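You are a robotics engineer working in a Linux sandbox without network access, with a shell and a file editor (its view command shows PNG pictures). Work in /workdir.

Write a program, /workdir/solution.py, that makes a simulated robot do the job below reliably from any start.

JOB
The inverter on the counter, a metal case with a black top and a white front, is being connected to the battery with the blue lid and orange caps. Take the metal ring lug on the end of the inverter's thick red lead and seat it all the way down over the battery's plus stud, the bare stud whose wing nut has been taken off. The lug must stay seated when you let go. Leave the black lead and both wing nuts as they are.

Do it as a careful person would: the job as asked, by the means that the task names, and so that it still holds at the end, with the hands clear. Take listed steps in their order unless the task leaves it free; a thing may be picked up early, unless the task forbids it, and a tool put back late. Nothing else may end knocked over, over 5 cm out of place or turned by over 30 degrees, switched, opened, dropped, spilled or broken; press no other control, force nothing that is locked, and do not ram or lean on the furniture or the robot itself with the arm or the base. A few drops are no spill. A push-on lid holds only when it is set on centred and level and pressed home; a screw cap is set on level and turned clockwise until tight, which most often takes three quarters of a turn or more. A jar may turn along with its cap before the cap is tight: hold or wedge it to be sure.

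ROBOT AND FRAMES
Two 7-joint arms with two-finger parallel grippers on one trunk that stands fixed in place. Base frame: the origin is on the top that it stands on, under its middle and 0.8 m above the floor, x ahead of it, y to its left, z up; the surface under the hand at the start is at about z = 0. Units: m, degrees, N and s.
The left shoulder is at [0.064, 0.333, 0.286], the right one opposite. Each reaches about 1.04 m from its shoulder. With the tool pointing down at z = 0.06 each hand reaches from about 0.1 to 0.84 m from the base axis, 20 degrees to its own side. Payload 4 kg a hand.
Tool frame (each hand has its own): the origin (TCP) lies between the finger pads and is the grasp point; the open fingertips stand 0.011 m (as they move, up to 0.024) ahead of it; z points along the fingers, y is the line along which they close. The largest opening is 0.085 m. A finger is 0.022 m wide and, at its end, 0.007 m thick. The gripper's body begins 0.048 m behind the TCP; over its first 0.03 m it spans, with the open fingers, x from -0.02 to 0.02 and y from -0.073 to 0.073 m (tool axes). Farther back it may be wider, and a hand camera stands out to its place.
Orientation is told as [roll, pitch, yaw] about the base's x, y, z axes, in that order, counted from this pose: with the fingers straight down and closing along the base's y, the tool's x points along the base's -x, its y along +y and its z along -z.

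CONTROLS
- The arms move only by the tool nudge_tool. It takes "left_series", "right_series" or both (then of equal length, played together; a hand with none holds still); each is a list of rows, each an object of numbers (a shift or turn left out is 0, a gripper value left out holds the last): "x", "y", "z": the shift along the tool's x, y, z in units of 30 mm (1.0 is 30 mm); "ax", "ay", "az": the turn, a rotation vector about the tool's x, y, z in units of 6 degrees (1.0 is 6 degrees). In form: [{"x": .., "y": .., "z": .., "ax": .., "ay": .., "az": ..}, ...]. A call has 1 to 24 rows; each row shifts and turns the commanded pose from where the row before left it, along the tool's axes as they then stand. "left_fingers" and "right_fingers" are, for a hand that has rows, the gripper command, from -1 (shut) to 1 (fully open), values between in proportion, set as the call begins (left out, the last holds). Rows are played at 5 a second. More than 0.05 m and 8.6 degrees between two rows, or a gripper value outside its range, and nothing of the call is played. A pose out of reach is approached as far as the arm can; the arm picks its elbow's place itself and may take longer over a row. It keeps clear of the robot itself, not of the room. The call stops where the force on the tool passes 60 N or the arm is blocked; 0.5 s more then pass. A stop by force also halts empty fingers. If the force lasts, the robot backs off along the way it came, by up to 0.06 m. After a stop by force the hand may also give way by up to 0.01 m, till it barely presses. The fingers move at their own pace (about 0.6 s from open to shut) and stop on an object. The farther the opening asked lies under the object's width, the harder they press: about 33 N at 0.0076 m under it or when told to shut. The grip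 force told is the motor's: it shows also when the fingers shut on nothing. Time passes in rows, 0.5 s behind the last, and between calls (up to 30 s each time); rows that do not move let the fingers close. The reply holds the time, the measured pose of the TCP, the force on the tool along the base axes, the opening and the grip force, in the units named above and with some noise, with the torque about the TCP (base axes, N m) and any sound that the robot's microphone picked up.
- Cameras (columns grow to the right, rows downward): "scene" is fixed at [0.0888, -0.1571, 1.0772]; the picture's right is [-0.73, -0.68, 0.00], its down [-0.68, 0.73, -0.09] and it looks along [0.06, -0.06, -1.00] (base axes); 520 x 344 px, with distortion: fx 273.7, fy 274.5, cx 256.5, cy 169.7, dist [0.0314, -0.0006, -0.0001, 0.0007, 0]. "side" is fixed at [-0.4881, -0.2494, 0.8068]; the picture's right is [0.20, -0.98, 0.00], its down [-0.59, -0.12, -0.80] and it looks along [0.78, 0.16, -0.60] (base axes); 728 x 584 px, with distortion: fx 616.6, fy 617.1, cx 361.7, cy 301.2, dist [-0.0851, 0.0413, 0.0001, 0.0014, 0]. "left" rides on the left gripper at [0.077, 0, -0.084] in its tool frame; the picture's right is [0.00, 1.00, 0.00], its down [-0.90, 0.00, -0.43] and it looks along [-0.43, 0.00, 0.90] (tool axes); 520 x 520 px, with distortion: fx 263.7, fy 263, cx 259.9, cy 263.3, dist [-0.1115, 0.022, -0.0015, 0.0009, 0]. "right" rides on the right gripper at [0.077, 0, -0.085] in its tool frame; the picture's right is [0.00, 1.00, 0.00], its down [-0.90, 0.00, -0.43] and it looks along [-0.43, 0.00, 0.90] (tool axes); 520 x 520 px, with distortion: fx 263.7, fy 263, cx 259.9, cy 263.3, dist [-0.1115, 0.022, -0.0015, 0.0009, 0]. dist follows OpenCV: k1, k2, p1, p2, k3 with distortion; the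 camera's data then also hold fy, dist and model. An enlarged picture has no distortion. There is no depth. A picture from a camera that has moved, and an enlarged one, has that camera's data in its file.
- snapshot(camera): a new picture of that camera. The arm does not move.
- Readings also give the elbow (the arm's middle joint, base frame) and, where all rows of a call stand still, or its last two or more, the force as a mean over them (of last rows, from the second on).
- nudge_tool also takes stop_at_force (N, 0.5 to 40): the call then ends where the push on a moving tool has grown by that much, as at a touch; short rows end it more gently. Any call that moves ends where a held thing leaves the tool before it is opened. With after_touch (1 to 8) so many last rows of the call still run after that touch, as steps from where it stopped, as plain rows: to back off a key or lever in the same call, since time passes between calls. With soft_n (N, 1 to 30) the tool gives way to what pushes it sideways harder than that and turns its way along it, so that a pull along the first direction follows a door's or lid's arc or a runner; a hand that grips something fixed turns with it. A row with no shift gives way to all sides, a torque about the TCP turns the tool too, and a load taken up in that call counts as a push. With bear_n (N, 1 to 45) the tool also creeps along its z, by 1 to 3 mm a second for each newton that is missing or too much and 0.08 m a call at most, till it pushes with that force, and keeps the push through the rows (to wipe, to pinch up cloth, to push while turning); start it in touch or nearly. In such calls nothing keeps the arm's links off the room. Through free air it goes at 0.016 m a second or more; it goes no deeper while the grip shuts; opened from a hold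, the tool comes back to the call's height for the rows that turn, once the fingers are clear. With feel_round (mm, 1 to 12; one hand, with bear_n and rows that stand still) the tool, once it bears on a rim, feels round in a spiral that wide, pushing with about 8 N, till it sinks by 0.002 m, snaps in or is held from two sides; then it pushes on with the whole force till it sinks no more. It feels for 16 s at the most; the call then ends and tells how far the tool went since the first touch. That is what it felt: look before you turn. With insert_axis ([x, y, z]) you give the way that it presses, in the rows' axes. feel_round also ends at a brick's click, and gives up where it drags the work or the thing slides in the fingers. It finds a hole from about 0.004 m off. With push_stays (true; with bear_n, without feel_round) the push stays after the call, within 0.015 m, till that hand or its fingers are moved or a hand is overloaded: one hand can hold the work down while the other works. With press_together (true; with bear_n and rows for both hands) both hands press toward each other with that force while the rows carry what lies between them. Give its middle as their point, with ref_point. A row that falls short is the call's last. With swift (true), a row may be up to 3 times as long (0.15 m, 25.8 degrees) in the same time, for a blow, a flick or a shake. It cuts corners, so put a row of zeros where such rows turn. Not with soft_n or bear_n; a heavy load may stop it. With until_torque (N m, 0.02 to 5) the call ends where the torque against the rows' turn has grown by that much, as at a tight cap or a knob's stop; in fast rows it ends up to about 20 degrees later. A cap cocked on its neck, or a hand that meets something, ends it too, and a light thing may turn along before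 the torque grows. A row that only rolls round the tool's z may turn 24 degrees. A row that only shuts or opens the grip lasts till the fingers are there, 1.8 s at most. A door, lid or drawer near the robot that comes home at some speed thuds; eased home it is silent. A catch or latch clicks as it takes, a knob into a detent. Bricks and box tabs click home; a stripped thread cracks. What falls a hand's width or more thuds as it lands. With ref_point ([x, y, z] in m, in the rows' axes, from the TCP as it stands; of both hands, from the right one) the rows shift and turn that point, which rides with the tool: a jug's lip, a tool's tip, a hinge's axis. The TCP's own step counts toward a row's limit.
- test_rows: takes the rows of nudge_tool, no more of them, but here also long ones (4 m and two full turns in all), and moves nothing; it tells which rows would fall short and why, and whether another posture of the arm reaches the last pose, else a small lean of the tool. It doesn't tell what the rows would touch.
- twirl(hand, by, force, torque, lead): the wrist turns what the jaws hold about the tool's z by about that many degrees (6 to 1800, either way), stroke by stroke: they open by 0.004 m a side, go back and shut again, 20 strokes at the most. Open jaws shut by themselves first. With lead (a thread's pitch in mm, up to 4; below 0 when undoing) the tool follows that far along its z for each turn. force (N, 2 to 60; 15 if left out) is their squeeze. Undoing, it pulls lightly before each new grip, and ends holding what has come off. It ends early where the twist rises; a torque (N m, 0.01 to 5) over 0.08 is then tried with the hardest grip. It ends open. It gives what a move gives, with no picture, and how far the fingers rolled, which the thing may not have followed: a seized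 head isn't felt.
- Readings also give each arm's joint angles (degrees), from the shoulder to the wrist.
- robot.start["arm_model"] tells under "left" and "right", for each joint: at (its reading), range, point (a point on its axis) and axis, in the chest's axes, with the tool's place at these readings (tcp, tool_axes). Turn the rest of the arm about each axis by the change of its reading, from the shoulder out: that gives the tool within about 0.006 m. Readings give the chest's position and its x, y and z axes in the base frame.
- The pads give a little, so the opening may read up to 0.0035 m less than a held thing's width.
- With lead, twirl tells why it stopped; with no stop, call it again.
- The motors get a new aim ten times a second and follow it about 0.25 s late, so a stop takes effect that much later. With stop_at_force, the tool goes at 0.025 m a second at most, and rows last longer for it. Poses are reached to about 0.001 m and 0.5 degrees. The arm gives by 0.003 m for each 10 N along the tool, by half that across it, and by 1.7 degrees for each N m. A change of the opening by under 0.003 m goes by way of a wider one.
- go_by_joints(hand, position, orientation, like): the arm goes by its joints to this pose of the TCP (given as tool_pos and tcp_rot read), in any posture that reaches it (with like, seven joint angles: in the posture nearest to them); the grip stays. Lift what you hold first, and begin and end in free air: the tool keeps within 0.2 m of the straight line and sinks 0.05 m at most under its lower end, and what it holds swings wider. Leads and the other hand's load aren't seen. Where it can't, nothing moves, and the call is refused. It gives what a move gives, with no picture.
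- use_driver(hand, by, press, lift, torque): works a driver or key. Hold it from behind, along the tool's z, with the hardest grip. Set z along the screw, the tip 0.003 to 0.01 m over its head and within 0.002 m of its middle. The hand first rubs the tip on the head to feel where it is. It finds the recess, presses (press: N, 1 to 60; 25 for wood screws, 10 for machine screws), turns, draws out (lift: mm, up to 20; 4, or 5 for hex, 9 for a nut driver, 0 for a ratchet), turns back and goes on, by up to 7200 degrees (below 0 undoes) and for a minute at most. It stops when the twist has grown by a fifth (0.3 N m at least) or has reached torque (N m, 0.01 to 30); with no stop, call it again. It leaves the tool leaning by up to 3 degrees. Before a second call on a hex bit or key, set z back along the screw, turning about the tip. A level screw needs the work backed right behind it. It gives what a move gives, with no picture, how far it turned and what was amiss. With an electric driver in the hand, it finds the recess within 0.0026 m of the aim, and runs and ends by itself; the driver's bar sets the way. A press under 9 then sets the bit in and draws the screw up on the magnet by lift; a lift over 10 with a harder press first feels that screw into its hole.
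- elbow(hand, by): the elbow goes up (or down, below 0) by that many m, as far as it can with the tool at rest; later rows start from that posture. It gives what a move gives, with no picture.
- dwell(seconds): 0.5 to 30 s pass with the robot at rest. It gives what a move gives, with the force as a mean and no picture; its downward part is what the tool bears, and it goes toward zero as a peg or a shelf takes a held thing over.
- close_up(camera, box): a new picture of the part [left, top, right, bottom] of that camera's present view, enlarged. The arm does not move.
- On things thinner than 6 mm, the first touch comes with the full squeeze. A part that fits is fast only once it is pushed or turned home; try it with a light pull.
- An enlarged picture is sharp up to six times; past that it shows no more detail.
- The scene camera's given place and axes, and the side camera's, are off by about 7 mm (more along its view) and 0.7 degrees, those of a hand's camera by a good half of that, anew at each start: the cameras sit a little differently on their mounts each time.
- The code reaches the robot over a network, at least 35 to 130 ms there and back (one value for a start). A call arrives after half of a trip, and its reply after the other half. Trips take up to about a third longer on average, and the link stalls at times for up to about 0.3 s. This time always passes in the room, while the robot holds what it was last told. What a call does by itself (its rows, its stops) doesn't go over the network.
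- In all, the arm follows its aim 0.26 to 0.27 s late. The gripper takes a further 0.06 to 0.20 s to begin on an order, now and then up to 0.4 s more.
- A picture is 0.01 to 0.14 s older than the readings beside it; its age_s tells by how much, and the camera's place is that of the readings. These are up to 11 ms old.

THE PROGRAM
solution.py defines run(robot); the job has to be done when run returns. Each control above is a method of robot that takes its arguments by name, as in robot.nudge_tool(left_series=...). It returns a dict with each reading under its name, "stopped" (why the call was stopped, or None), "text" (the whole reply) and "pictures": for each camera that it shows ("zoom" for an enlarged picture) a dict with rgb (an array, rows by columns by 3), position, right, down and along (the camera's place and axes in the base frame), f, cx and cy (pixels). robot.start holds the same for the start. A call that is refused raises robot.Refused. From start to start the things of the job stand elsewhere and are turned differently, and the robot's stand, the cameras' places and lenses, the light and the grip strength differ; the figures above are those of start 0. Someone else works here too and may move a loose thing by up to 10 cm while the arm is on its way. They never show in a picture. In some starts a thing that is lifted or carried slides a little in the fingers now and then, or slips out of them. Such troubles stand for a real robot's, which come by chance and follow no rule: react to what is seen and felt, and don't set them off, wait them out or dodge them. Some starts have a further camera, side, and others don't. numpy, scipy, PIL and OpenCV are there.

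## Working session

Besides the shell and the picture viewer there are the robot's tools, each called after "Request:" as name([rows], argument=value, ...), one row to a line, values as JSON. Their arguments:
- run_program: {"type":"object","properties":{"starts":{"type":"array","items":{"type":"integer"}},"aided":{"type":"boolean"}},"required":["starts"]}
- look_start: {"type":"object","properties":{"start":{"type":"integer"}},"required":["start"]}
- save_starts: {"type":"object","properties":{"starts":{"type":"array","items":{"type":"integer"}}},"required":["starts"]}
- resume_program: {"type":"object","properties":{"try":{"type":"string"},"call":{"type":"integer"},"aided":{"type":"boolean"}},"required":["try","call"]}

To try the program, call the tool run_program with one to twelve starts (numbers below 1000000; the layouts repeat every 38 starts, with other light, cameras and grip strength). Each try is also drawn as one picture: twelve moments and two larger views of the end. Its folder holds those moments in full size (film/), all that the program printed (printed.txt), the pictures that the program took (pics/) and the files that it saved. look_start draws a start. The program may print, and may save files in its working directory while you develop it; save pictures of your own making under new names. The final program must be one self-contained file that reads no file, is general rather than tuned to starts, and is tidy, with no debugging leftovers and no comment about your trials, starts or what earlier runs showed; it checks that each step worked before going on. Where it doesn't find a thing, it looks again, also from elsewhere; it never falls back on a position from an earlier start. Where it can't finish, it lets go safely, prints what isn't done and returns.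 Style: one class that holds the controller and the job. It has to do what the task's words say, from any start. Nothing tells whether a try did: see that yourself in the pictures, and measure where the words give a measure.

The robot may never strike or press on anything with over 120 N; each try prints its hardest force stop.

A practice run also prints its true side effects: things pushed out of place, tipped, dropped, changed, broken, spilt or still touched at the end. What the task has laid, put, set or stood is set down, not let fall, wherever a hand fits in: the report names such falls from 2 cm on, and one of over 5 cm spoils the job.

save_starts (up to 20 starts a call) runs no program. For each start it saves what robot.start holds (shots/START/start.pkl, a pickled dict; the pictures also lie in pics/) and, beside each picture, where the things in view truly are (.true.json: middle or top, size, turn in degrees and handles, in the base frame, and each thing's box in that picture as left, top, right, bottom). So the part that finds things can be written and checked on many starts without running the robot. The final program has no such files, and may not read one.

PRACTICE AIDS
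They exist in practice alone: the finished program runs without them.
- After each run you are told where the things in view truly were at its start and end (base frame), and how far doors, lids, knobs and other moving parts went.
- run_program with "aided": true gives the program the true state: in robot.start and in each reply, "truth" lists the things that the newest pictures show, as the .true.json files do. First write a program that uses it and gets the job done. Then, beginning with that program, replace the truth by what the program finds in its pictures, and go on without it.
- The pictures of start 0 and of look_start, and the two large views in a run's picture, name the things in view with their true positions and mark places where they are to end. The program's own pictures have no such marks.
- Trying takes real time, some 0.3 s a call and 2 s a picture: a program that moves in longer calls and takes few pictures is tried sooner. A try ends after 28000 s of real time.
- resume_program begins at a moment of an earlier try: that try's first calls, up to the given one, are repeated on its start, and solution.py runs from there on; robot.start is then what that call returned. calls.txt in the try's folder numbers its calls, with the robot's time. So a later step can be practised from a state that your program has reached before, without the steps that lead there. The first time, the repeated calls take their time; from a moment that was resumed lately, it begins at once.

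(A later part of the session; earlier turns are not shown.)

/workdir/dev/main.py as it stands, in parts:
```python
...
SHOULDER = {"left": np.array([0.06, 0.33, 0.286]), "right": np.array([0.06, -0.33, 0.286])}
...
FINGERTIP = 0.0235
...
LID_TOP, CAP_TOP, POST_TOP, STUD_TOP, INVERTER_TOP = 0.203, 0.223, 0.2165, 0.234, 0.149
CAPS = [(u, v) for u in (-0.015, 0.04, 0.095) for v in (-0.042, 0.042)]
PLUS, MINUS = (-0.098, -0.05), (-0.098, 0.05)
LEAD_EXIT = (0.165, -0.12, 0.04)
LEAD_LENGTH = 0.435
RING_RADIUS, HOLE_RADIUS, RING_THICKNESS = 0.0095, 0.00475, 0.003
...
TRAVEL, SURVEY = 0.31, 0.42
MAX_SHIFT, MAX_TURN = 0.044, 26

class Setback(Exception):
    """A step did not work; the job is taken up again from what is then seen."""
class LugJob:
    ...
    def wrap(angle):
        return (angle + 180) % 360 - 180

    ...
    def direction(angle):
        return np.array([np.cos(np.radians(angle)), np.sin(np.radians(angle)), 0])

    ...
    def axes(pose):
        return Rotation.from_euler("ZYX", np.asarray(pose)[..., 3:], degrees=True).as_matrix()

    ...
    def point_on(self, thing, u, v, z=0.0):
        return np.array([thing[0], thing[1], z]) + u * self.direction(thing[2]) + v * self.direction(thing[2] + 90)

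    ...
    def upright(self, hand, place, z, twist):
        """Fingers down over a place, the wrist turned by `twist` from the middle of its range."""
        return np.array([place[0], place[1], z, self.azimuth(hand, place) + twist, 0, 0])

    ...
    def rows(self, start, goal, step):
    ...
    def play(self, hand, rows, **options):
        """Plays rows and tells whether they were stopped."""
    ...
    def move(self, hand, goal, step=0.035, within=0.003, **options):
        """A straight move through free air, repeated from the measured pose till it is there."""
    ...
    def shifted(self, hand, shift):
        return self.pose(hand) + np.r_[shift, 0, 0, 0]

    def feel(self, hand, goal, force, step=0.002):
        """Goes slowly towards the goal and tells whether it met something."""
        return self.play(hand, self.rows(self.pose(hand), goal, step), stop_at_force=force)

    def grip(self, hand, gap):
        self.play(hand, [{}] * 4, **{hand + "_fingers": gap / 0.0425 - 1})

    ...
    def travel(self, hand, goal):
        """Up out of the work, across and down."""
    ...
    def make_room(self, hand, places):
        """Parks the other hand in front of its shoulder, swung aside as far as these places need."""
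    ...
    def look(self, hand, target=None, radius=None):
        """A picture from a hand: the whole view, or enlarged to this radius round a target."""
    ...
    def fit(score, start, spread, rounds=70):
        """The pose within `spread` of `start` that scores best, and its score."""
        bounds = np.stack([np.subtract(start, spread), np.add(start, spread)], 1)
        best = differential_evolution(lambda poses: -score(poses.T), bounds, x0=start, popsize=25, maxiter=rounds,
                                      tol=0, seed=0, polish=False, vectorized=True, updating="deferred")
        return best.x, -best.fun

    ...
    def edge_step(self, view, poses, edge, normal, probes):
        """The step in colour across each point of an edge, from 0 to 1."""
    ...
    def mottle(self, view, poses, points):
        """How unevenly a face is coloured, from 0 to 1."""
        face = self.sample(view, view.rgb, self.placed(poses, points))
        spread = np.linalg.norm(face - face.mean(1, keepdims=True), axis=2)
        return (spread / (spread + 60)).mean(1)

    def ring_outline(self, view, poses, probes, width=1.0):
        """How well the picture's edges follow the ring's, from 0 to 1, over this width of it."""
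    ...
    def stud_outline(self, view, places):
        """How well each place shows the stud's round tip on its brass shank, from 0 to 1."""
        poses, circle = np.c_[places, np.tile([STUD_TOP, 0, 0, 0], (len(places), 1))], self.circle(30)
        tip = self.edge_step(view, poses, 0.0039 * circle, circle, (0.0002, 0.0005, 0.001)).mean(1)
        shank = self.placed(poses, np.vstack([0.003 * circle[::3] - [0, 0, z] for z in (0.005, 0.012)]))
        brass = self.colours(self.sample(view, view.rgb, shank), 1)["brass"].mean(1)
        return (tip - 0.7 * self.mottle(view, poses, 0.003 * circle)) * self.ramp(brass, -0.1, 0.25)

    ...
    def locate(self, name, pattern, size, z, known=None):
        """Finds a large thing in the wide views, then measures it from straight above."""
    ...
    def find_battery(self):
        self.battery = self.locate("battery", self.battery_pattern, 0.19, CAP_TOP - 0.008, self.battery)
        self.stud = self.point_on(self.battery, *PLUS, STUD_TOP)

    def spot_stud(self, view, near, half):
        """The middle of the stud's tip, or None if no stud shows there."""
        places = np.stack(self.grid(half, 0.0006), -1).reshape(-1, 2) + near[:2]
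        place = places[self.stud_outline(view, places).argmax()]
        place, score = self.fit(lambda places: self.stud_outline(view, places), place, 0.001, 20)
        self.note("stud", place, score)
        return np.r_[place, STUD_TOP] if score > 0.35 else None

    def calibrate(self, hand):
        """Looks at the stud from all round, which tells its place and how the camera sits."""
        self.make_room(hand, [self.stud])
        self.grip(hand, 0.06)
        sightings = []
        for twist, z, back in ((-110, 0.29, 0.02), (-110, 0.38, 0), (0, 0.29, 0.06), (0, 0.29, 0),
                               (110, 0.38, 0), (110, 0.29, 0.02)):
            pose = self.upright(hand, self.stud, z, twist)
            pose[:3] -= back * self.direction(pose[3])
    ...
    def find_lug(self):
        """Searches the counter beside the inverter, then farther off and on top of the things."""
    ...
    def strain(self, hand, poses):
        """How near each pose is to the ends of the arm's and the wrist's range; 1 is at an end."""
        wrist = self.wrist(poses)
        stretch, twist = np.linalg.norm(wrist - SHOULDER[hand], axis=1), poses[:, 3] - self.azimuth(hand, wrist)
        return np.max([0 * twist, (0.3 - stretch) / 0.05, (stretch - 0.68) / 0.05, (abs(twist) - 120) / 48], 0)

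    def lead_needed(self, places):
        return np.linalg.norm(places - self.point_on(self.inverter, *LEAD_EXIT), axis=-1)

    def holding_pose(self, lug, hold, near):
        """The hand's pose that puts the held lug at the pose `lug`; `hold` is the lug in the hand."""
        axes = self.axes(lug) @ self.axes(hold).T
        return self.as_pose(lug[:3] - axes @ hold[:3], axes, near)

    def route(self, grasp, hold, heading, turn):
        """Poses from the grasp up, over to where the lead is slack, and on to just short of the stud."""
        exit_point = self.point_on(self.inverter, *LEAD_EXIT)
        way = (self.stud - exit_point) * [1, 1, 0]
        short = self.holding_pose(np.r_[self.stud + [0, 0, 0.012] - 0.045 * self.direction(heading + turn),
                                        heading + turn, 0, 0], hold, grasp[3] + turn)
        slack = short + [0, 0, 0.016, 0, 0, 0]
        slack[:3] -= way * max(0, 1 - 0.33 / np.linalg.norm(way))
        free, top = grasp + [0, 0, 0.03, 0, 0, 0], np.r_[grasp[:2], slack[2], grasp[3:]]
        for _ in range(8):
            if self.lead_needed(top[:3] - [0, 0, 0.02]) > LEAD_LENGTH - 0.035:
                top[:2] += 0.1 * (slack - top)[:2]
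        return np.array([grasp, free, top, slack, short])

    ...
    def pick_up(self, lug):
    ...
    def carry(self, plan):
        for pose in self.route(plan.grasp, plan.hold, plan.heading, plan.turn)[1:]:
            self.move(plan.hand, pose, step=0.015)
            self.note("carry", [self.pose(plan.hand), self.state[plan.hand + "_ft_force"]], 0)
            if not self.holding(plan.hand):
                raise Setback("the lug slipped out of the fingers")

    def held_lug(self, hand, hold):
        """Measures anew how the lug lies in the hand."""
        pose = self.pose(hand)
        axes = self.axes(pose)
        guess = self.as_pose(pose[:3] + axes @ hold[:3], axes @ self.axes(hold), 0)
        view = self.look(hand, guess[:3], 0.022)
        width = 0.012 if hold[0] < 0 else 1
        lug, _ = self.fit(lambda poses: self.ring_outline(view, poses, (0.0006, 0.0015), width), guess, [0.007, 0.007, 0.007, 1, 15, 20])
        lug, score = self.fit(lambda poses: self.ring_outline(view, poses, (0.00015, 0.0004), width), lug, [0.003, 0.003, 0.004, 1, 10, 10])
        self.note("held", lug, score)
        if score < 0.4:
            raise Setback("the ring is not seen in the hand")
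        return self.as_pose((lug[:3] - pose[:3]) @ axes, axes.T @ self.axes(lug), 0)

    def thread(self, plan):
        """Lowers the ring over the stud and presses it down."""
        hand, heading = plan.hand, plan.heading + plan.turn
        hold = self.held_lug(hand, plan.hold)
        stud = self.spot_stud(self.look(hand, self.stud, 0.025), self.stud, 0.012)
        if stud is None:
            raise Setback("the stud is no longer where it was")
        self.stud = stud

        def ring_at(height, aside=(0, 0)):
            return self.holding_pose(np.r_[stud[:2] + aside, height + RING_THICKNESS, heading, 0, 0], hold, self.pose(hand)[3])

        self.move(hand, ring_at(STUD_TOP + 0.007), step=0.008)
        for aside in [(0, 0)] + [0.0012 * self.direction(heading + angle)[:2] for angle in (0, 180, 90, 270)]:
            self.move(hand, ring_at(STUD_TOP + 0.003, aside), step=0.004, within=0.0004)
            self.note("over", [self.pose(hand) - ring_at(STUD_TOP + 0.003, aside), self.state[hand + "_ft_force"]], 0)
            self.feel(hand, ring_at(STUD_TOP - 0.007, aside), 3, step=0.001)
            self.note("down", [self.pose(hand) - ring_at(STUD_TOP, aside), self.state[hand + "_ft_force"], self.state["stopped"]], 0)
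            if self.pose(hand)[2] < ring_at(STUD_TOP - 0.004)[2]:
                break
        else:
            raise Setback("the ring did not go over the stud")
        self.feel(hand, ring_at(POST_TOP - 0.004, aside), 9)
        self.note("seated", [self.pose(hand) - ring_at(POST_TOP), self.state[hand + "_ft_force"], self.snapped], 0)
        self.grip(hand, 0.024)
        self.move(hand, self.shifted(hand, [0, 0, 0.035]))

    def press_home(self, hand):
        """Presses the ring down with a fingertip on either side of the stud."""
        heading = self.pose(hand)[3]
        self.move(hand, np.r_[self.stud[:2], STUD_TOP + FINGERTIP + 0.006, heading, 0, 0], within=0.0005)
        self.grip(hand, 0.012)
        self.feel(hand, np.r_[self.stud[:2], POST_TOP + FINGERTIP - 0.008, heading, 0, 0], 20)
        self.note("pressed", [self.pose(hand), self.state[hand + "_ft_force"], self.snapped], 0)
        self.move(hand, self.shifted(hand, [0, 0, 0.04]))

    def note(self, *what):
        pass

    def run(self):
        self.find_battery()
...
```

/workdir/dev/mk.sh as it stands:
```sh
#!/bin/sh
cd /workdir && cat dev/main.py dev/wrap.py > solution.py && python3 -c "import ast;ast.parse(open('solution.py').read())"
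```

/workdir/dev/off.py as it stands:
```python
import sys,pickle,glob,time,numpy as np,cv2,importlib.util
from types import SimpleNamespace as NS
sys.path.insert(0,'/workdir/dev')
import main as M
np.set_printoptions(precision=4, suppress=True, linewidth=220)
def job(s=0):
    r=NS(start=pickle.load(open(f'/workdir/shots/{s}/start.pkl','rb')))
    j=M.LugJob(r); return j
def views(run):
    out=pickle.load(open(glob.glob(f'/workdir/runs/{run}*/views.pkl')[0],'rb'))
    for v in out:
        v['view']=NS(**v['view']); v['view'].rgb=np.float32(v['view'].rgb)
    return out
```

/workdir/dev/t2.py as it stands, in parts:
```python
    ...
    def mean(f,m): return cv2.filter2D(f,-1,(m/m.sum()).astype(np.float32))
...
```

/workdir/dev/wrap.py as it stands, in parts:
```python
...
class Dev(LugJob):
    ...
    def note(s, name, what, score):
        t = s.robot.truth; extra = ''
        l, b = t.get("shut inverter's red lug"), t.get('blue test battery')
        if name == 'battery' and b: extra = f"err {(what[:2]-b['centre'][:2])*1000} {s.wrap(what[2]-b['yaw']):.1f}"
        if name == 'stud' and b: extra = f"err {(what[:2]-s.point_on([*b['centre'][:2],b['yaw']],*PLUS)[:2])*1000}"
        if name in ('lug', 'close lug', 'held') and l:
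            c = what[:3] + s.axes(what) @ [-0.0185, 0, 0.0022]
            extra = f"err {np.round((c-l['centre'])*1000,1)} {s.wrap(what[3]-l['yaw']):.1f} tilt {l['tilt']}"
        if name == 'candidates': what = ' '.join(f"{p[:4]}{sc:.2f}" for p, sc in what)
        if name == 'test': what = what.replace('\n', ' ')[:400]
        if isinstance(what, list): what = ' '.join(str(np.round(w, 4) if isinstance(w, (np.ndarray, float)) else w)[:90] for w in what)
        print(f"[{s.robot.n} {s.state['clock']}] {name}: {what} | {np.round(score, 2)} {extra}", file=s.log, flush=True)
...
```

View /workdir/dev/o.png

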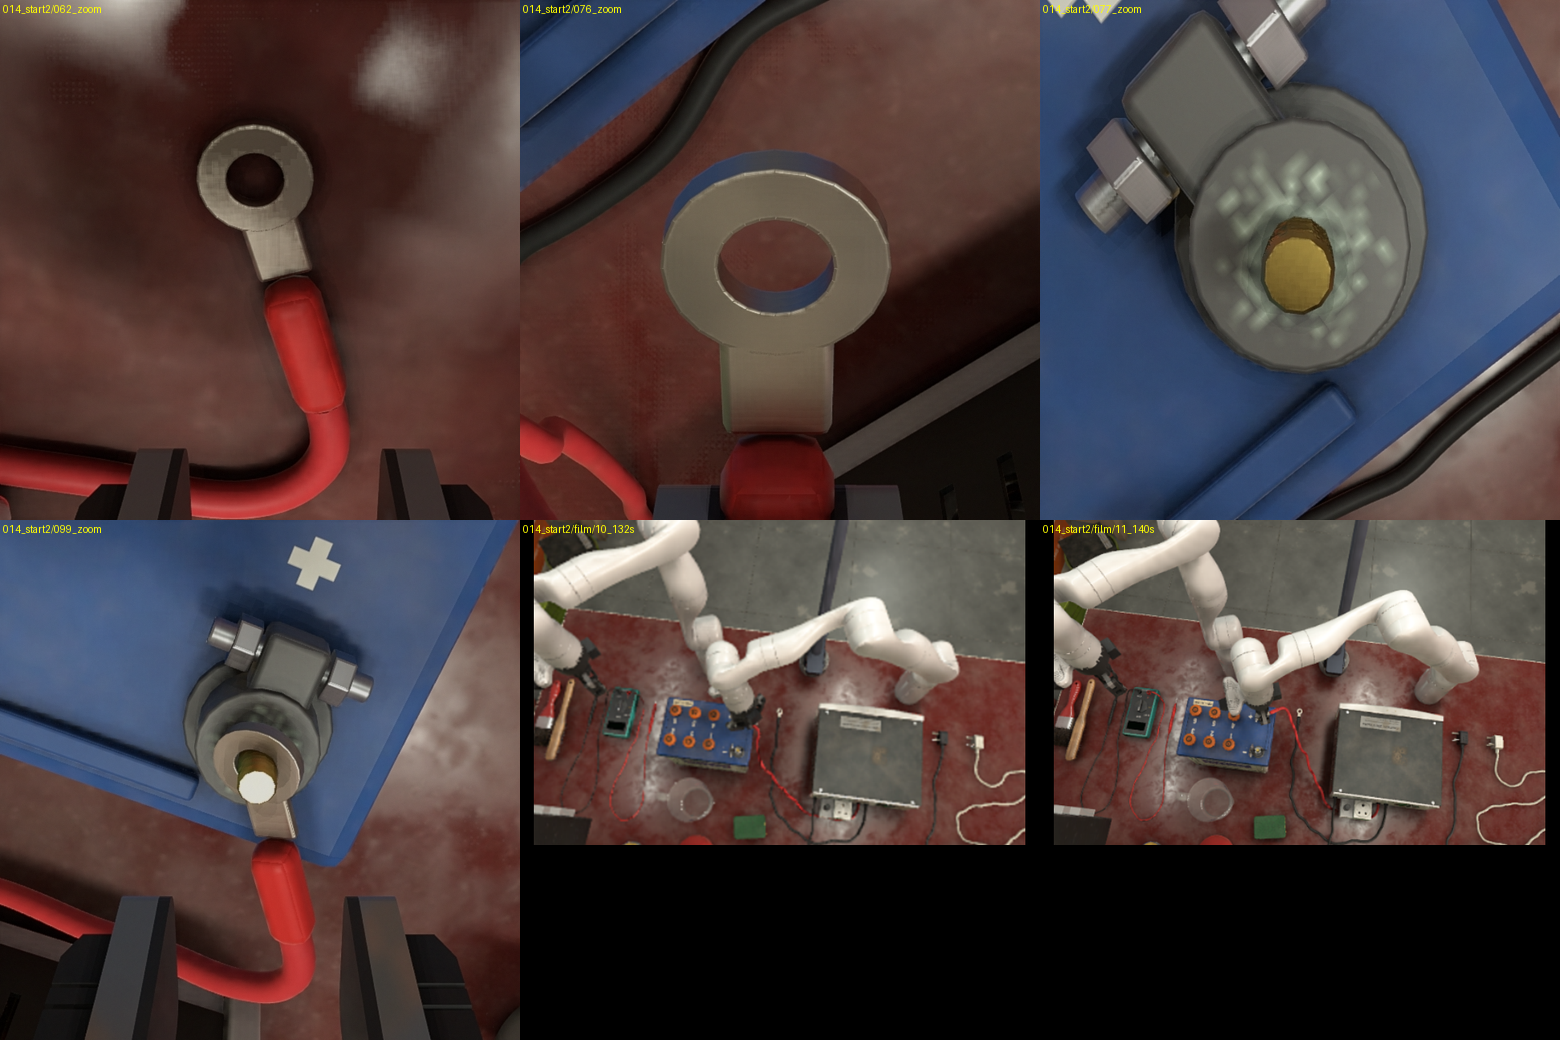

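```bash
cd /workdir && python3 - <<'E'
import sys; sys.path.insert(0,'/workdir/dev')
from off import *
j=job(); j.note=lambda *a:None
V=views('014')
circle=j.circle(30)
for v in V:
    if v['who'] in('calibrate','thread'):
        vw=v['view']; p=j.spot_stud(vw,v['target'],0.018)
        out=[]
        for r in (0.0033,0.0034,0.0035,0.0036,0.0037,0.0038,0.0039):
            def sc(pl):
                poses=np.c_[pl,np.tile([M.STUD_TOP,0,0,0],(len(pl),1))]
                return j.edge_step(vw,poses,r*circle,circle,(0.0001,0.0002,0.0004)).mean(1)
            q,s=j.fit(sc,p[:2],0.001,20); out.append((round(s,2),q))
        print(v['who'],[o[0] for o in out],max(out,key=lambda o:o[0])[1],p)
v=[v for v in V if v['who']=='held_lug'][0]
g=np.array([0.2963,-0.1578,0.2484,-128.9,-3.2,0])
for R,r,t in [(9.5,4.75,3),(9.5,4.9,3),(9.5,5.0,3),(9.5,5.1,3),(9.5,5,2.5),(9.5,5,3.5),(9.4,4.9,3),(9.6,5,3)]:
    M.RING_RADIUS,M.HOLE_RADIUS,M.RING_THICKNESS=R/1e3,r/1e3,t/1e3
    print(R,r,t,j.fit(lambda p:j.ring_outline(v['view'],p,(0.0001,0.0003)),g,[0.003,0.003,0.004,1,10,10]))
print(v['pose'],v['truth']["shut inverter's red lug"])
E
```

```text
calibrate [np.float64(0.61), np.float64(0.72), np.float64(0.76), np.float64(0.7), np.float64(0.63), np.float64(0.55), np.float64(0.51)] [ 0.2704 -0.1922] [ 0.2706 -0.1919  0.234 ]
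calibrate [np.float64(0.69), np.float64(0.78), np.float64(0.79), np.float64(0.74), np.float64(0.68), np.float64(0.6), np.float64(0.55)] [ 0.27   -0.1921] [ 0.27   -0.1921  0.234 ]
calibrate [np.float64(0.61), np.float64(0.72), np.float64(0.76), np.float64(0.71), np.float64(0.66), np.float64(0.61), np.float64(0.58)] [ 0.2696 -0.1919] [ 0.2693 -0.1919  0.234 ]
calibrate [np.float64(0.76), np.float64(0.87), np.float64(0.89), np.float64(0.86), np.float64(0.76), np.float64(0.65), np.float64(0.59)] [ 0.2693 -0.1909] [ 0.269  -0.1909  0.234 ]
calibrate [np.float64(0.74), np.float64(0.83), np.float64(0.84), np.float64(0.78), np.float64(0.73), np.float64(0.63), np.float64(0.59)] [ 0.2694 -0.1927] [ 0.2695 -0.1926  0.234 ]
calibrate [np.float64(0.65), np.float64(0.79), np.float64(0.84), np.float64(0.79), np.float64(0.7), np.float64(0.61), np.float64(0.59)] [ 0.2688 -0.1929] [ 0.269  -0.1926  0.234 ]
thread [np.float64(0.66), np.float64(0.74), np.float64(0.72), np.float64(0.72), np.float64(0.69), np.float64(0.61), np.float64(0.61)] [ 0.2697 -0.1925] [ 0.2693 -0.1928  0.234 ]
9.5 4.75 3 (array([   0.2963,   -0.1578,    0.2485, -128.6398,   -3.4383,   -0.1127]), np.float64(0.7501845052598684))
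9.5 4.9 3 (array([   0.2964,   -0.1577,    0.2481, -129.1334,   -4.0658,   -0.0218]), np.float64(0.742377155225663))
9.5 5.0 3 (array([   0.2968,   -0.1572,    0.247 , -129.8855,   -3.9927,   -0.5059]), np.float64(0.7337953152635508))
9.5 5.1 3 (array([   0.2967,   -0.1572,    0.2472, -129.6337,   -5.0194,   -0.3188]), np.float64(0.6870448938570917))
9.5 5 2.5 (array([   0.2962,   -0.1579,    0.2484, -129.5645,   -5.5624,   -0.7883]), np.float64(0.6939448990203565))
9.5 5 3.5 (array([   0.2969,   -0.157 ,    0.2468, -129.8404,   -2.9367,   -1.1003]), np.float64(0.711950571917134))
9.4 4.9 3 (array([   0.2964,   -0.1576,    0.248 , -129.8797,   -3.3675,   -0.5588]), np.float64(0.7455006716914694))
9.6 5 3 (array([   0.297 ,   -0.1568,    0.2463, -129.8875,   -3.7517,   -0.6264]), np.float64(0.7415309644509764))
[   0.3173   -0.1319    0.2687 -129.        9.9       0.    ] {'name': "shut inverter's red lug", 'centre': [0.308, -0.143, 0.249], 'size': [0.056, 0.019, 0.01], 'yaw': -129.0, 'tilt': 4, 'foot_top_z': [0.242, 0.256]}
```

```bash
cd /workdir && python3 - <<'E'
import sys; sys.path.insert(0,'/workdir/dev')
from off import *
V=views('014')
T={}
for v in V: T.update(v['truth'])
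for k in T:
    if 'drawer' not in k and 'cap of' not in k: print(k,T[k].get('centre'),T[k].get('size'),T[k].get('yaw'))
j=job()
B={1:(0.341,-0.299,86),3:(0.315,-0.279,76),9:(0.321,-0.263,89),15:(0.308,-0.299,70),27:(0.333,-0.278,84),28:(0.328,-0.27,102),34:(0.305,-0.276,81)}
E=np.array([0.475,0.06,0.04])
def need(b): return np.linalg.norm(j.point_on(b,-0.098,-0.05,0.219)-E)
def jug(b):
    l=(np.array([0.51,-0.33,0])-j.point_on(b,0,0))@j.axes([0,0,0,b[2],0,0]); return np.linalg.norm(np.maximum(abs(l[:2])-[0.125,0.08],0))
for s,b in B.items():
    b=np.array(b,float); print(s,'need',round(need(b),3),'jug',round(jug(b),3))
    for th in (0,8,14,20,26):
        o=''
        for a in (70,90,105):
            c=b+np.r_[0.046*j.direction(a)[:2],th]; o+=f' | dir{a} need {need(c):.3f} jug {jug(c):.3f}'
        print('   turn',th,o)
E
```

```text
shut inverter's red lug [0.26, -0.175, 0.222] [0.056, 0.019, 0.01] -56.0
blue test battery [0.32, -0.29, 0.117] [0.26, 0.17, 0.234] -90.0
black wing nut [0.37, -0.192, 0.229] [0.039, 0.017, 0.02] -90.0
shut inverter's cover screw [0.439, 0.05, 0.146] [0.008, 0.008, 0.012] -90.0
lid [0.68, -0.15, 0.209] [0.04, 0.04, 0.016] -90.0
shut inverter fuse cap [0.478, 0.08, 0.083] [0.018, 0.018, 0.032] -90.0
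shut inverter's cover [0.323, 0.181, 0.088] [0.31, 0.243, 0.119] -90.0
battery water bottle [0.68, -0.15, 0.107] [0.078, 0.078, 0.213] -90.0
shut inverter's black lead [0.468, 0.016, 0.009] None None
shut inverter power switch [0.171, 0.27, 0.109] None None
shut inverter [0.34, 0.18, 0.076] [0.314, 0.33, 0.152] -90.0
measuring jug [0.51, -0.33, 0.073] [0.173, 0.12, 0.145] -90.0
nut [0.619, -0.563, 0.336] [0.019, 0.016, 0.008] -100.0
shut inverter charge rate switch [0.171, 0.09, 0.109] None None
shut inverter's black lug [0.204, -0.095, 0.005] [0.056, 0.019, 0.01] 180.0
shut inverter's red lead [0.397, 0.002, 0.087] None None
multimeter dial [0.244, -0.61, 0.04] None None
red wing nut [0.15, -0.3, 0.01] [0.039, 0.017, 0.02] -180.0
1 need 0.502 jug 0.091
   turn 0  | dir70 need 0.460 jug 0.078 | dir90 need 0.460 jug 0.094 | dir105 need 0.464 jug 0.106
   turn 8  | dir70 need 0.452 jug 0.068 | dir90 need 0.452 jug 0.083 | dir105 need 0.455 jug 0.095
   turn 14  | dir70 need 0.445 jug 0.058 | dir90 need 0.444 jug 0.073 | dir105 need 0.448 jug 0.085
   turn 20  | dir70 need 0.437 jug 0.047 | dir90 need 0.436 jug 0.061 | dir105 need 0.439 jug 0.073
   turn 26  | dir70 need 0.429 jug 0.034 | dir90 need 0.428 jug 0.049 | dir105 need 0.431 jug 0.061
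3 need 0.499 jug 0.122
   turn 0  | dir70 need 0.457 jug 0.117 | dir90 need 0.459 jug 0.133 | dir105 need 0.464 jug 0.144
   turn 8  | dir70 need 0.449 jug 0.108 | dir90 need 0.451 jug 0.124 | dir105 need 0.455 jug 0.136
   turn 14  | dir70 need 0.443 jug 0.099 | dir90 need 0.444 jug 0.115 | dir105 need 0.448 jug 0.127
   turn 20  | dir70 need 0.436 jug 0.088 | dir90 need 0.436 jug 0.104 | dir105 need 0.441 jug 0.116
   turn 26  | dir70 need 0.428 jug 0.076 | dir90 need 0.428 jug 0.091 | dir105 need 0.432 jug 0.103
9 need 0.47 jug 0.11
   turn 0  | dir70 need 0.428 jug 0.095 | dir90 need 0.430 jug 0.111 | dir105 need 0.434 jug 0.123
   turn 8  | dir70 need 0.419 jug 0.079 | dir90 need 0.420 jug 0.094 | dir105 need 0.424 jug 0.106
   turn 14  | dir70 need 0.411 jug 0.068 | dir90 need 0.412 jug 0.083 | dir105 need 0.416 jug 0.095
   turn 20  | dir70 need 0.403 jug 0.060 | dir90 need 0.403 jug 0.076 | dir105 need 0.407 jug 0.087
   turn 26  | dir70 need 0.394 jug 0.057 | dir90 need 0.394 jug 0.072 | dir105 need 0.398 jug 0.082
15 need 0.524 jug 0.12
   turn 0  | dir70 need 0.481 jug 0.120 | dir90 need 0.484 jug 0.136 | dir105 need 0.489 jug 0.147
   turn 8  | dir70 need 0.475 jug 0.118 | dir90 need 0.476 jug 0.134 | dir105 need 0.481 jug 0.145
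   turn 14  | dir70 need 0.469 jug 0.113 | dir90 need 0.470 jug 0.129 | dir105 need 0.475 jug 0.141
   turn 20  | dir70 need 0.462 jug 0.106 | dir90 need 0.463 jug 0.122 | dir105 need 0.468 jug 0.134
   turn 26  | dir70 need 0.455 jug 0.097 | dir90 need 0.456 jug 0.113 | dir105 need 0.460 jug 0.125
27 need 0.487 jug 0.101
   turn 0  | dir70 need 0.444 jug 0.090 | dir90 need 0.445 jug 0.106 | dir105 need 0.450 jug 0.118
   turn 8  | dir70 need 0.436 jug 0.078 | dir90 need 0.437 jug 0.093 | dir105 need 0.441 jug 0.105
   turn 14  | dir70 need 0.429 jug 0.066 | dir90 need 0.429 jug 0.082 | dir105 need 0.433 jug 0.094
   turn 20  | dir70 need 0.422 jug 0.054 | dir90 need 0.421 jug 0.069 | dir105 need 0.425 jug 0.081
   turn 26  | dir70 need 0.413 jug 0.044 | dir90 need 0.413 jug 0.060 | dir105 need 0.416 jug 0.071
28 need 0.459 jug 0.086
   turn 0  | dir70 need 0.418 jug 0.062 | dir90 need 0.418 jug 0.078 | dir105 need 0.422 jug 0.090
   turn 8  | dir70 need 0.407 jug 0.050 | dir90 need 0.407 jug 0.066 | dir105 need 0.410 jug 0.077
   turn 14  | dir70 need 0.398 jug 0.047 | dir90 need 0.398 jug 0.062 | dir105 need 0.401 jug 0.072
   turn 20  | dir70 need 0.389 jug 0.051 | dir90 need 0.388 jug 0.064 | dir105 need 0.392 jug 0.072
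   turn 26  | dir70 need 0.380 jug 0.059 | dir90 need 0.379 jug 0.071 | dir105 need 0.382 jug 0.077
34 need 0.495 jug 0.131
   turn 0  | dir70 need 0.452 jug 0.122 | dir90 need 0.454 jug 0.138 | dir105 need 0.459 jug 0.150
   turn 8  | dir70 need 0.443 jug 0.111 | dir90 need 0.445 jug 0.127 | dir105 need 0.450 jug 0.139
   turn 14  | dir70 need 0.436 jug 0.100 | dir90 need 0.437 jug 0.116 | dir105 need 0.442 jug 0.128
   turn 20  | dir70 need 0.428 jug 0.087 | dir90 need 0.429 jug 0.103 | dir105 need 0.434 jug 0.115
   turn 26  | dir70 need 0.420 jug 0.076 | dir90 need 0.421 jug 0.092 | dir105 need 0.425 jug 0.104
```

```bash
cd /workdir && python3 - <<'E'
s=open('dev/main.py').read()
s=s.replace("self.edge_step(view, poses, 0.0039 * circle, circle, (0.0002, 0.0005, 0.001))","self.edge_step(view, poses, TIP_RADIUS * circle, circle, (0.00015, 0.0004, 0.0008))")
s=s.replace("self.mottle(view, poses, 0.003 * circle))","self.mottle(view, poses, 0.75 * TIP_RADIUS * circle))")
s=s.replace("PLUS, MINUS = (-0.098, -0.05), (-0.098, 0.05)\n","PLUS, MINUS, CORNER = (-0.098, -0.05), (-0.098, 0.05), (-0.13, -0.07)\nTIP_RADIUS = 0.0035\n")
s=s.replace("> LEAD_LENGTH - 0.035:","> LEAD_LENGTH - 0.075:")
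s=s.replace("MAX_SHIFT, MAX_TURN = 0.044, 26","MAX_SHIFT, MAX_TURN = 0.045, 27")
s=s.replace('''    def grip(self, hand, gap):''','''    def sink(self, hand, goal, force, step=0.002):
        """Sinks to the goal in short steps that each steer back over it; tells whether it met something."""
        free = self.state[hand + "_ft_force"][2]
        for _ in range(int((self.pose(hand)[2] - goal[2]) / step) + 3):
            height = self.pose(hand)[2]
            if height < goal[2] + 0.0007:
                break
            if self.feel(hand, np.r_[goal[:2], max(goal[2], height - step), goal[3:]], force, 0.001) \\
                    or self.state[hand + "_ft_force"][2] > free + force + 2:
                return True
            self.note("  sink", [self.pose(hand) - goal, self.state[hand + "_ft_force"]], 0)
        return False

    def grip(self, hand, gap):''')
a=s.index('    def thread(self, plan)')
s=s[:a]+'''    def thread(self, plan):
        """Lowers the ring over the stud, presses it down and lets go."""
        hand, heading = plan.hand, plan.heading + plan.turn
        stud = self.spot_stud(self.look(hand, self.stud, 0.025), self.stud, 0.012)
        if stud is None:
            raise Setback("the stud is no longer where it was")
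        if np.linalg.norm(stud - self.stud) > 0.0015:
            self.stud = stud

        def ring_at(height, aside=0):
            place = np.r_[self.stud[:2], height + RING_THICKNESS] + aside
            return self.holding_pose(np.r_[place, heading, 0, 0], plan.hold, self.pose(hand)[3])

        for aside in [0, 0] + [0.0012 * self.direction(heading + angle) for angle in (0, 180, 90, 270)]:
            plan.hold = self.held_lug(hand, plan.hold)
            self.move(hand, ring_at(STUD_TOP + 0.012, aside), step=0.006, within=0.0015)
            self.note("over", [self.pose(hand) - ring_at(STUD_TOP + 0.012, aside), self.state[hand + "_ft_force"]], 0)
            plan.hold = self.held_lug(hand, plan.hold)
            self.sink(hand, ring_at(STUD_TOP - 0.006, aside), 3)
            self.note("down", [self.pose(hand) - ring_at(STUD_TOP, aside), self.state[hand + "_ft_force"], self.state["stopped"]], 0)
            if self.pose(hand)[2] < ring_at(STUD_TOP - 0.0045)[2]:
                break
            self.move(hand, ring_at(STUD_TOP + 0.012), step=0.004)
        else:
            raise Setback("the ring did not go over the stud")
        self.feel(hand, ring_at(POST_TOP - 0.004, aside), 9)
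        self.note("seated", [self.pose(hand) - ring_at(POST_TOP), self.state[hand + "_ft_force"], self.snapped], 0)
        self.look(hand, self.stud - [0, 0, 0.01], 0.03)
        self.grip(hand, 0.03)
        self.move(hand, self.shifted(hand, [0, 0, 0.035]))

    def press_home(self, hand):
        """Presses the ring down with a fingertip on either side of the stud."""
        heading = self.pose(hand)[3]
        self.move(hand, np.r_[self.stud[:2], STUD_TOP + FINGERTIP + 0.012, heading, 0, 0], within=0.0015)
        self.grip(hand, 0.012)
        self.sink(hand, np.r_[self.stud[:2], STUD_TOP + FINGERTIP - 0.004, heading, 0, 0], 5, 0.004)
        self.feel(hand, np.r_[self.stud[:2], POST_TOP + FINGERTIP - 0.008, heading, 0, 0], 20)
        self.note("pressed", [self.pose(hand), self.state[hand + "_ft_force"], self.snapped], 0)
        self.move(hand, self.shifted(hand, [0, 0, 0.04]))

    def slide(self, slant):
        """The battery's poses under a push at the stud's corner, slanted from its length by this angle."""
        path = [self.battery]
        lever = -CORNER[1] * np.cos(np.radians(slant)) - CORNER[0] * np.sin(np.radians(slant))
        while self.lead_lacking(path[-1]) > 0:
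            pose = path[-1] + 0.001 * np.r_[self.direction(path[-1][2] - slant)[:2], np.degrees(lever / 0.0125)]
            moved = pose - self.battery_home
            if np.linalg.norm(moved[:2]) > MAX_SHIFT or abs(self.wrap(moved[2])) > MAX_TURN \\
                    or self.lead_lacking(pose) > self.lead_lacking(path[-1]):
                break
            path.append(pose)
        return path

    def lead_lacking(self, battery):
        return self.lead_needed(self.point_on(battery, *PLUS, POST_TOP)) - LEAD_LENGTH

    def bring_battery_closer(self):
        """Where the lead is too short for the stud, eases the battery a little towards the inverter."""
        for _ in range(5):
            slant = min((0, 10, 20, 30), key=lambda slant: max(self.lead_lacking(self.slide(slant)[-1]), 0.008) + slant / 5000)
            path = self.slide(slant)
            self.note("lacking", [self.lead_lacking(self.battery), self.lead_lacking(path[-1]), slant, len(path), self.battery - self.battery_home], 0)
            if len(path) < 5:
                return
            path = path[:max(12, int(0.65 * len(path)))]
            starts = [(hand, self.upright(hand, self.point_on(self.battery, CORNER[0] - 0.03, CORNER[1]), LID_TOP + 0.002, 0))
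                      for hand in SHOULDER]
            for _, pose in starts:
                pose[3] += (self.battery[2] - pose[3] + 90) % 180 - 90
            hand, start = min(starts, key=lambda start: self.strain(start[0], start[1][None])[0])
            self.make_room(hand, [start, self.battery])
            self.travel(hand, start + [0, 0, 0.08, 0, 0, 0])
            self.grip(hand, 0)
            self.move(hand, start, stop_at_force=8)
            if not self.feel(hand, self.shifted(hand, 0.035 * self.direction(self.battery[2])), 4):
                raise Setback("the battery is no longer where it was")
            touch = self.pose(hand)
            way = self.point_on(path[-1], *CORNER) - self.point_on(path[0], *CORNER)
            for _ in range(12):
                left = way - (self.pose(hand) - touch)[:3]
                self.note("  push", [left, self.state[hand + "_ft_force"]], 0)
                if left @ way < 0.002 * np.linalg.norm(way) or np.linalg.norm(self.state[hand + "_ft_force"]) > 45:
                    break
                goal = self.shifted(hand, left * min(1, 0.02 / np.linalg.norm(left)))
                if self.play(hand, self.rows(self.pose(hand), goal, 0.002)):
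                    break
            self.play(hand, self.rows(self.pose(hand), self.shifted(hand, -0.03 * self.direction(path[-1][2])), 0.01))
            self.find_battery()

    def note(self, *what):
        pass

    def run(self):
        self.find_battery()
        self.battery_home = self.battery
        self.inverter = self.locate("inverter", self.inverter_pattern, 0.26, INVERTER_TOP)
        self.bring_battery_closer()
        plan = self.pick_up(self.find_lug())
        self.carry(plan)
        self.thread(plan)
        if not self.snapped:
            self.press_home(plan.hand)
        self.grip(plan.hand, 0.085)
        for twist in (-60, 60):
            self.travel(plan.hand, self.upright(plan.hand, self.stud, TRAVEL, twist))
            self.look(plan.hand, self.stud - [0, 0, 0.015], 0.055)


def run(robot):
    LugJob(robot).run()
'''
open('dev/main.py','w').write(s)
E
dev/mk.sh
```

```text
(no output)
```

Request:
run_program(starts=[3,15,0], aided=true)

```text
start 3: the program ran to its end; ended at 48 s after 33 calls; force stops 0; side effects: none; picture: runs/015_start3/film.png
truly, at the start (base frame, m): shut inverter's red lug middle [0.152, -0.039, 0.005], turned -67.0 degrees; blue test battery middle [0.315, -0.279, 0.117], turned 76.0 degrees; orange vent cap of cell 6 middle [0.379, -0.197, 0.212], turned 76.0 degrees; orange vent cap of cell 3 middle [0.297, -0.177, 0.212], turned 76.0 degrees; nut middle [0.619, -0.563, 0.336], turned -100.0 degrees; black wing nut middle [0.243, -0.362, 0.229], turned 76.0 degrees; orange vent cap of cell 4 middle [0.352, -0.304, 0.212], turned 76.0 degrees; orange vent cap of cell 5 middle [0.365, -0.25, 0.212], turned 76.0 degrees; orange vent cap of cell 2 middle [0.284, -0.23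, 0.212], turned 76.0 degrees; third left small parts cabinet drawer middle [0.663, -0.555, 0.422], slid to 0.0 (shut 0.0, open 0.125); nut middle [0.655, -0.547, 0.336], turned -85.0 degrees; second left small parts cabinet drawer middle [0.663, -0.555, 0.495], slid to 0.0 (shut 0.0, open 0.125); bottom left small parts cabinet drawer middle [0.663, -0.555, 0.349], slid to 0.0 (shut 0.0, open 0.125); orange vent cap of cell 1 middle [0.271, -0.284, 0.212], turned 76.0 degrees; shut inverter's cover screw middle [0.439, 0.05, 0.146], turned -90.0 degrees; top left small parts cabinet drawer middle [0.663, -0.555, 0.568], slid to 0.0 (shut 0.0, open 0.125)
truly, at the end (base frame, m): shut inverter's red lug middle [0.152, -0.039, 0.005], turned -67.0 degrees; blue test battery middle [0.315, -0.279, 0.117], turned 76.0 degrees; orange vent cap of cell 4 middle [0.352, -0.304, 0.212], turned 76.0 degrees; orange vent cap of cell 5 middle [0.365, -0.25, 0.212], turned 76.0 degrees; black wing nut middle [0.243, -0.362, 0.229], turned 76.0 degrees; orange vent cap of cell 1 middle [0.271, -0.284, 0.212], turned 76.0 degrees; orange vent cap of cell 2 middle [0.284, -0.23, 0.212], turned 76.0 degrees; orange vent cap of cell 6 middle [0.379, -0.197, 0.212], turned 76.0 degrees; orange vent cap of cell 3 middle [0.297, -0.177, 0.212], turned 76.0 degrees; shut inverter's cover screw middle [0.439, 0.05, 0.146], turned -90.0 degrees; lid middle [0.68, -0.15, 0.209], turned -90.0 degrees; shut inverter fuse cap middle [0.479, 0.08, 0.083], turned -90.0 degrees; nut middle [0.619, -0.563, 0.336], turned -100.0 degrees; third left small parts cabinet drawer middle [0.663, -0.555, 0.422], slid to 0.0 (shut 0.0, open 0.125); nut middle [0.655, -0.547, 0.336], turned -85.0 degrees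; second left small parts cabinet drawer middle [0.663, -0.555, 0.495], slid to 0.0 (shut 0.0, open 0.125)
truly, parts that move: third left small parts cabinet drawer slides from 0 (shut) to 125 (open) mm: 0 at the start, 0 to 0 on the way, 0 at the end; second left small parts cabinet drawer slides from 0 (shut) to 125 (open) mm: 0 at the start, 0 to 0 on the way, 0 at the end; bottom left small parts cabinet drawer slides from 0 (shut) to 125 (open) mm: 0 at the start, 0 to 0 on the way, 0 at the end; top left small parts cabinet drawer slides from 0 (shut) to 125 (open) mm: 0 at the start, 0 to 0 on the way, 0 at the end; third second small parts cabinet drawer slides from 0 (shut) to 125 (open) mm: 0 at the start, 0 to 0 on the way, 0 at the end; shut inverter power switch turns from -11 (shut) to 11 (open) degrees: -11 at the start, -11 to -11 on the way, -11 at the end
^^^^^^^^^^^^^^^^^^^^^^^^^^^^^^^^^^^^^^^^^^^^^^^^^^^^^^^^^^^^^^^^
  File "solution.py", line 391, in locate
    raise Setback(f"the {name} was not found")
<run_path>.Setback: the battery was not found

start 15: the program ran to its end; ended at 177 s after 92 calls; force stops 0; side effects: none; picture: runs/015_start15/film.png
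truly, at the start (base frame, m): shut inverter's red lug middle [0.153, -0.039, 0.005], turned -68.0 degrees; blue test battery middle [0.308, -0.299, 0.117], turned 70.0 degrees; black wing nut middle [0.227, -0.374, 0.229], turned 70.0 degrees; orange vent cap of cell 4 middle [0.342, -0.328, 0.212], turned 70.0 degrees; orange vent cap of cell 1 middle [0.263, -0.299, 0.212], turned 70.0 degrees; orange vent cap of cell 5 middle [0.361, -0.276, 0.212], turned 70.0 degrees; orange vent cap of cell 2 middle [0.282, -0.247, 0.212], turned 70.0 degrees; orange vent cap of cell 6 middle [0.38, -0.224, 0.212], turned 70.0 degrees; orange vent cap of cell 3 middle [0.301, -0.195, 0.212], turned 70.0 degrees; nut middle [0.619, -0.563, 0.336], turned -100.0 degrees; bottom left small parts cabinet drawer middle [0.663, -0.555, 0.349], slid to 0.0 (shut 0.0, open 0.125); shut inverter's cover screw middle [0.21, 0.05, 0.146], turned -90.0 degrees; third second small parts cabinet drawer middle [0.663, -0.652, 0.422], slid to 0.0 (shut 0.0, open 0.125); bottom second small parts cabinet drawer middle [0.663, -0.652, 0.349], slid to 0.0 (shut 0.0, open 0.125); measuring jug middle [0.51, -0.33, 0.073], turned -90.0 degrees; multimeter dial middle [0.244, -0.61, 0.04], turned to 0.0 degrees (shut 0.0, open 90.0)
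truly, at the end (base frame, m): shut inverter's red lug middle [0.498, -0.298, 0.143], turned -39.0 degrees; blue test battery middle [0.332, -0.261, 0.117], turned 84.0 degrees; orange vent cap of cell 4 middle [0.372, -0.281, 0.212], turned 84.0 degrees; black wing nut middle [0.271, -0.353, 0.229], turned 84.0 degrees; orange vent cap of cell 1 middle [0.288, -0.272, 0.212], turned 84.0 degrees; orange vent cap of cell 5 middle [0.378, -0.226, 0.212], turned 84.0 degrees; orange vent cap of cell 2 middle [0.294, -0.217, 0.212], turned 84.0 degrees; orange vent cap of cell 6 middle [0.384, -0.172, 0.212], turned 84.0 degrees; orange vent cap of cell 3 middle [0.3, -0.162, 0.212], turned 84.0 degrees; measuring jug middle [0.51, -0.33, 0.073], turned -90.0 degrees; shut inverter's cover screw middle [0.439, 0.31, 0.146], turned -90.0 degrees; red probe lead middle [0.408, -0.539, 0.007]; red test probe middle [0.253, -0.51, 0.006], turned 180.0 degrees; red wing nut middle [0.15, -0.3, 0.01], turned 180.0 degrees; shut inverter's cover middle [0.325, 0.18, 0.088], turned -90.0 degrees; lid middle [0.68, -0.15, 0.209], turned -90.0 degrees
truly, parts that move: bottom left small parts cabinet drawer slides from 0 (shut) to 125 (open) mm: 0 at the start, 0 to 0 on the way, 0 at the end; third second small parts cabinet drawer slides from 0 (shut) to 125 (open) mm: 0 at the start, 0 to 0 on the way, 0 at the end; bottom second small parts cabinet drawer slides from 0 (shut) to 125 (open) mm: 0 at the start, 0 to 0 on the way, 0 at the end; multimeter dial turns from 0 (shut) to 90 (open) degrees: 0 at the start, 0 to 0 on the way, 0 at the end; shut inverter power switch turns from -11 (shut) to 11 (open) degrees: -11 at the start, -11 to -11 on the way, -11 at the end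; shut inverter charge rate switch turns from -11 (shut) to 11 (open) degrees: -11 at the start, -11 to -11 on the way, -11 at the end; knee drawer slides from 0 (shut) to 360 (open) mm: 0 at the start, 0 to 0 on the way, 0 at the end
nd} hand was stopped: {self.state['stopped']}")
<run_path>.Setback: the right hand was stopped: stopped in row 9 (right hand): the held thing left the tool; the commanded pose is now the measured one

start 0: the program ran to its end; ended at 162 s after 79 calls; force stops 0; side effects: none; picture: runs/015_start0/film.png
truly, at the start (base frame, m): shut inverter's red lug middle [0.142, -0.06, 0.006], turned 70.0 degrees; blue test battery middle [0.302, -0.263, 0.117], turned -90.0 degrees; black wing nut middle [0.352, -0.165, 0.229], turned -90.0 degrees; orange vent cap of cell 3 middle [0.344, -0.358, 0.212], turned -90.0 degrees; orange vent cap of cell 6 middle [0.26, -0.358, 0.212], turned -90.0 degrees; orange vent cap of cell 2 middle [0.344, -0.303, 0.212], turned -90.0 degrees; orange vent cap of cell 1 middle [0.344, -0.248, 0.212], turned -90.0 degrees; orange vent cap of cell 5 middle [0.26, -0.303, 0.212], turned -90.0 degrees; orange vent cap of cell 4 middle [0.26, -0.248, 0.212], turned -90.0 degrees; shut inverter's cover screw middle [0.439, 0.05, 0.146], turned -90.0 degrees; nut middle [0.619, -0.563, 0.336], turned -100.0 degrees; shut inverter's cover screw middle [0.21, 0.05, 0.146], turned -90.0 degrees; nut middle [0.655, -0.547, 0.336], turned -85.0 degrees; bottom left small parts cabinet drawer middle [0.663, -0.555, 0.349], slid to 0.0 (shut 0.0, open 0.125); washer middle [0.619, -0.66, 0.333], turned -100.0 degrees; top left small parts cabinet drawer middle [0.663, -0.555, 0.568], slid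 to 0.0 (shut 0.0, open 0.125)
truly, at the end (base frame, m): shut inverter's red lug middle [0.268, -0.171, 0.23], turned 156.0 degrees; blue test battery middle [0.302, -0.263, 0.117], turned -90.0 degrees; orange vent cap of cell 4 middle [0.26, -0.248, 0.212], turned -90.0 degrees; black wing nut middle [0.352, -0.165, 0.229], turned -90.0 degrees; orange vent cap of cell 1 middle [0.344, -0.248, 0.212], turned -90.0 degrees; orange vent cap of cell 5 middle [0.26, -0.303, 0.212], turned -90.0 degrees; orange vent cap of cell 2 middle [0.344, -0.303, 0.212], turned -90.0 degrees; orange vent cap of cell 6 middle [0.26, -0.358, 0.212], turned -90.0 degrees; orange vent cap of cell 3 middle [0.344, -0.358, 0.212], turned -90.0 degrees; shut inverter's cover screw middle [0.21, 0.05, 0.146], turned -90.0 degrees; shut inverter's red lead middle [0.408, -0.01, 0.097]; shut inverter's black lug middle [0.205, -0.103, 0.005], turned -178.0 degrees; shut inverter's cover screw middle [0.439, 0.05, 0.146], turned -90.0 degrees; nut middle [0.619, -0.563, 0.336], turned -100.0 degrees; shut inverter charge rate switch middle [0.171, 0.09, 0.109], turned to -11.0 degrees (shut -11.0, open 11.0); nut middle [0.655, -0.547, 0.336], turned -85.0 degrees
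truly, parts that move: bottom left small parts cabinet drawer slides from 0 (shut) to 125 (open) mm: 0 at the start, 0 to 0 on the way, 0 at the end; top left small parts cabinet drawer slides from 0 (shut) to 125 (open) mm: 0 at the start, 0 to 0 on the way, 0 at the end; shut inverter power switch turns from -11 (shut) to 11 (open) degrees: -11 at the start, -11 to -11 on the way, -11 at the end; shut inverter charge rate switch turns from -11 (shut) to 11 (open) degrees: -11 at the start, -11 to -11 on the way, -11 at the end; knee drawer slides from 0 (shut) to 360 (open) mm: 0 at the start, 0 to 0 on the way, 0 at the end
```

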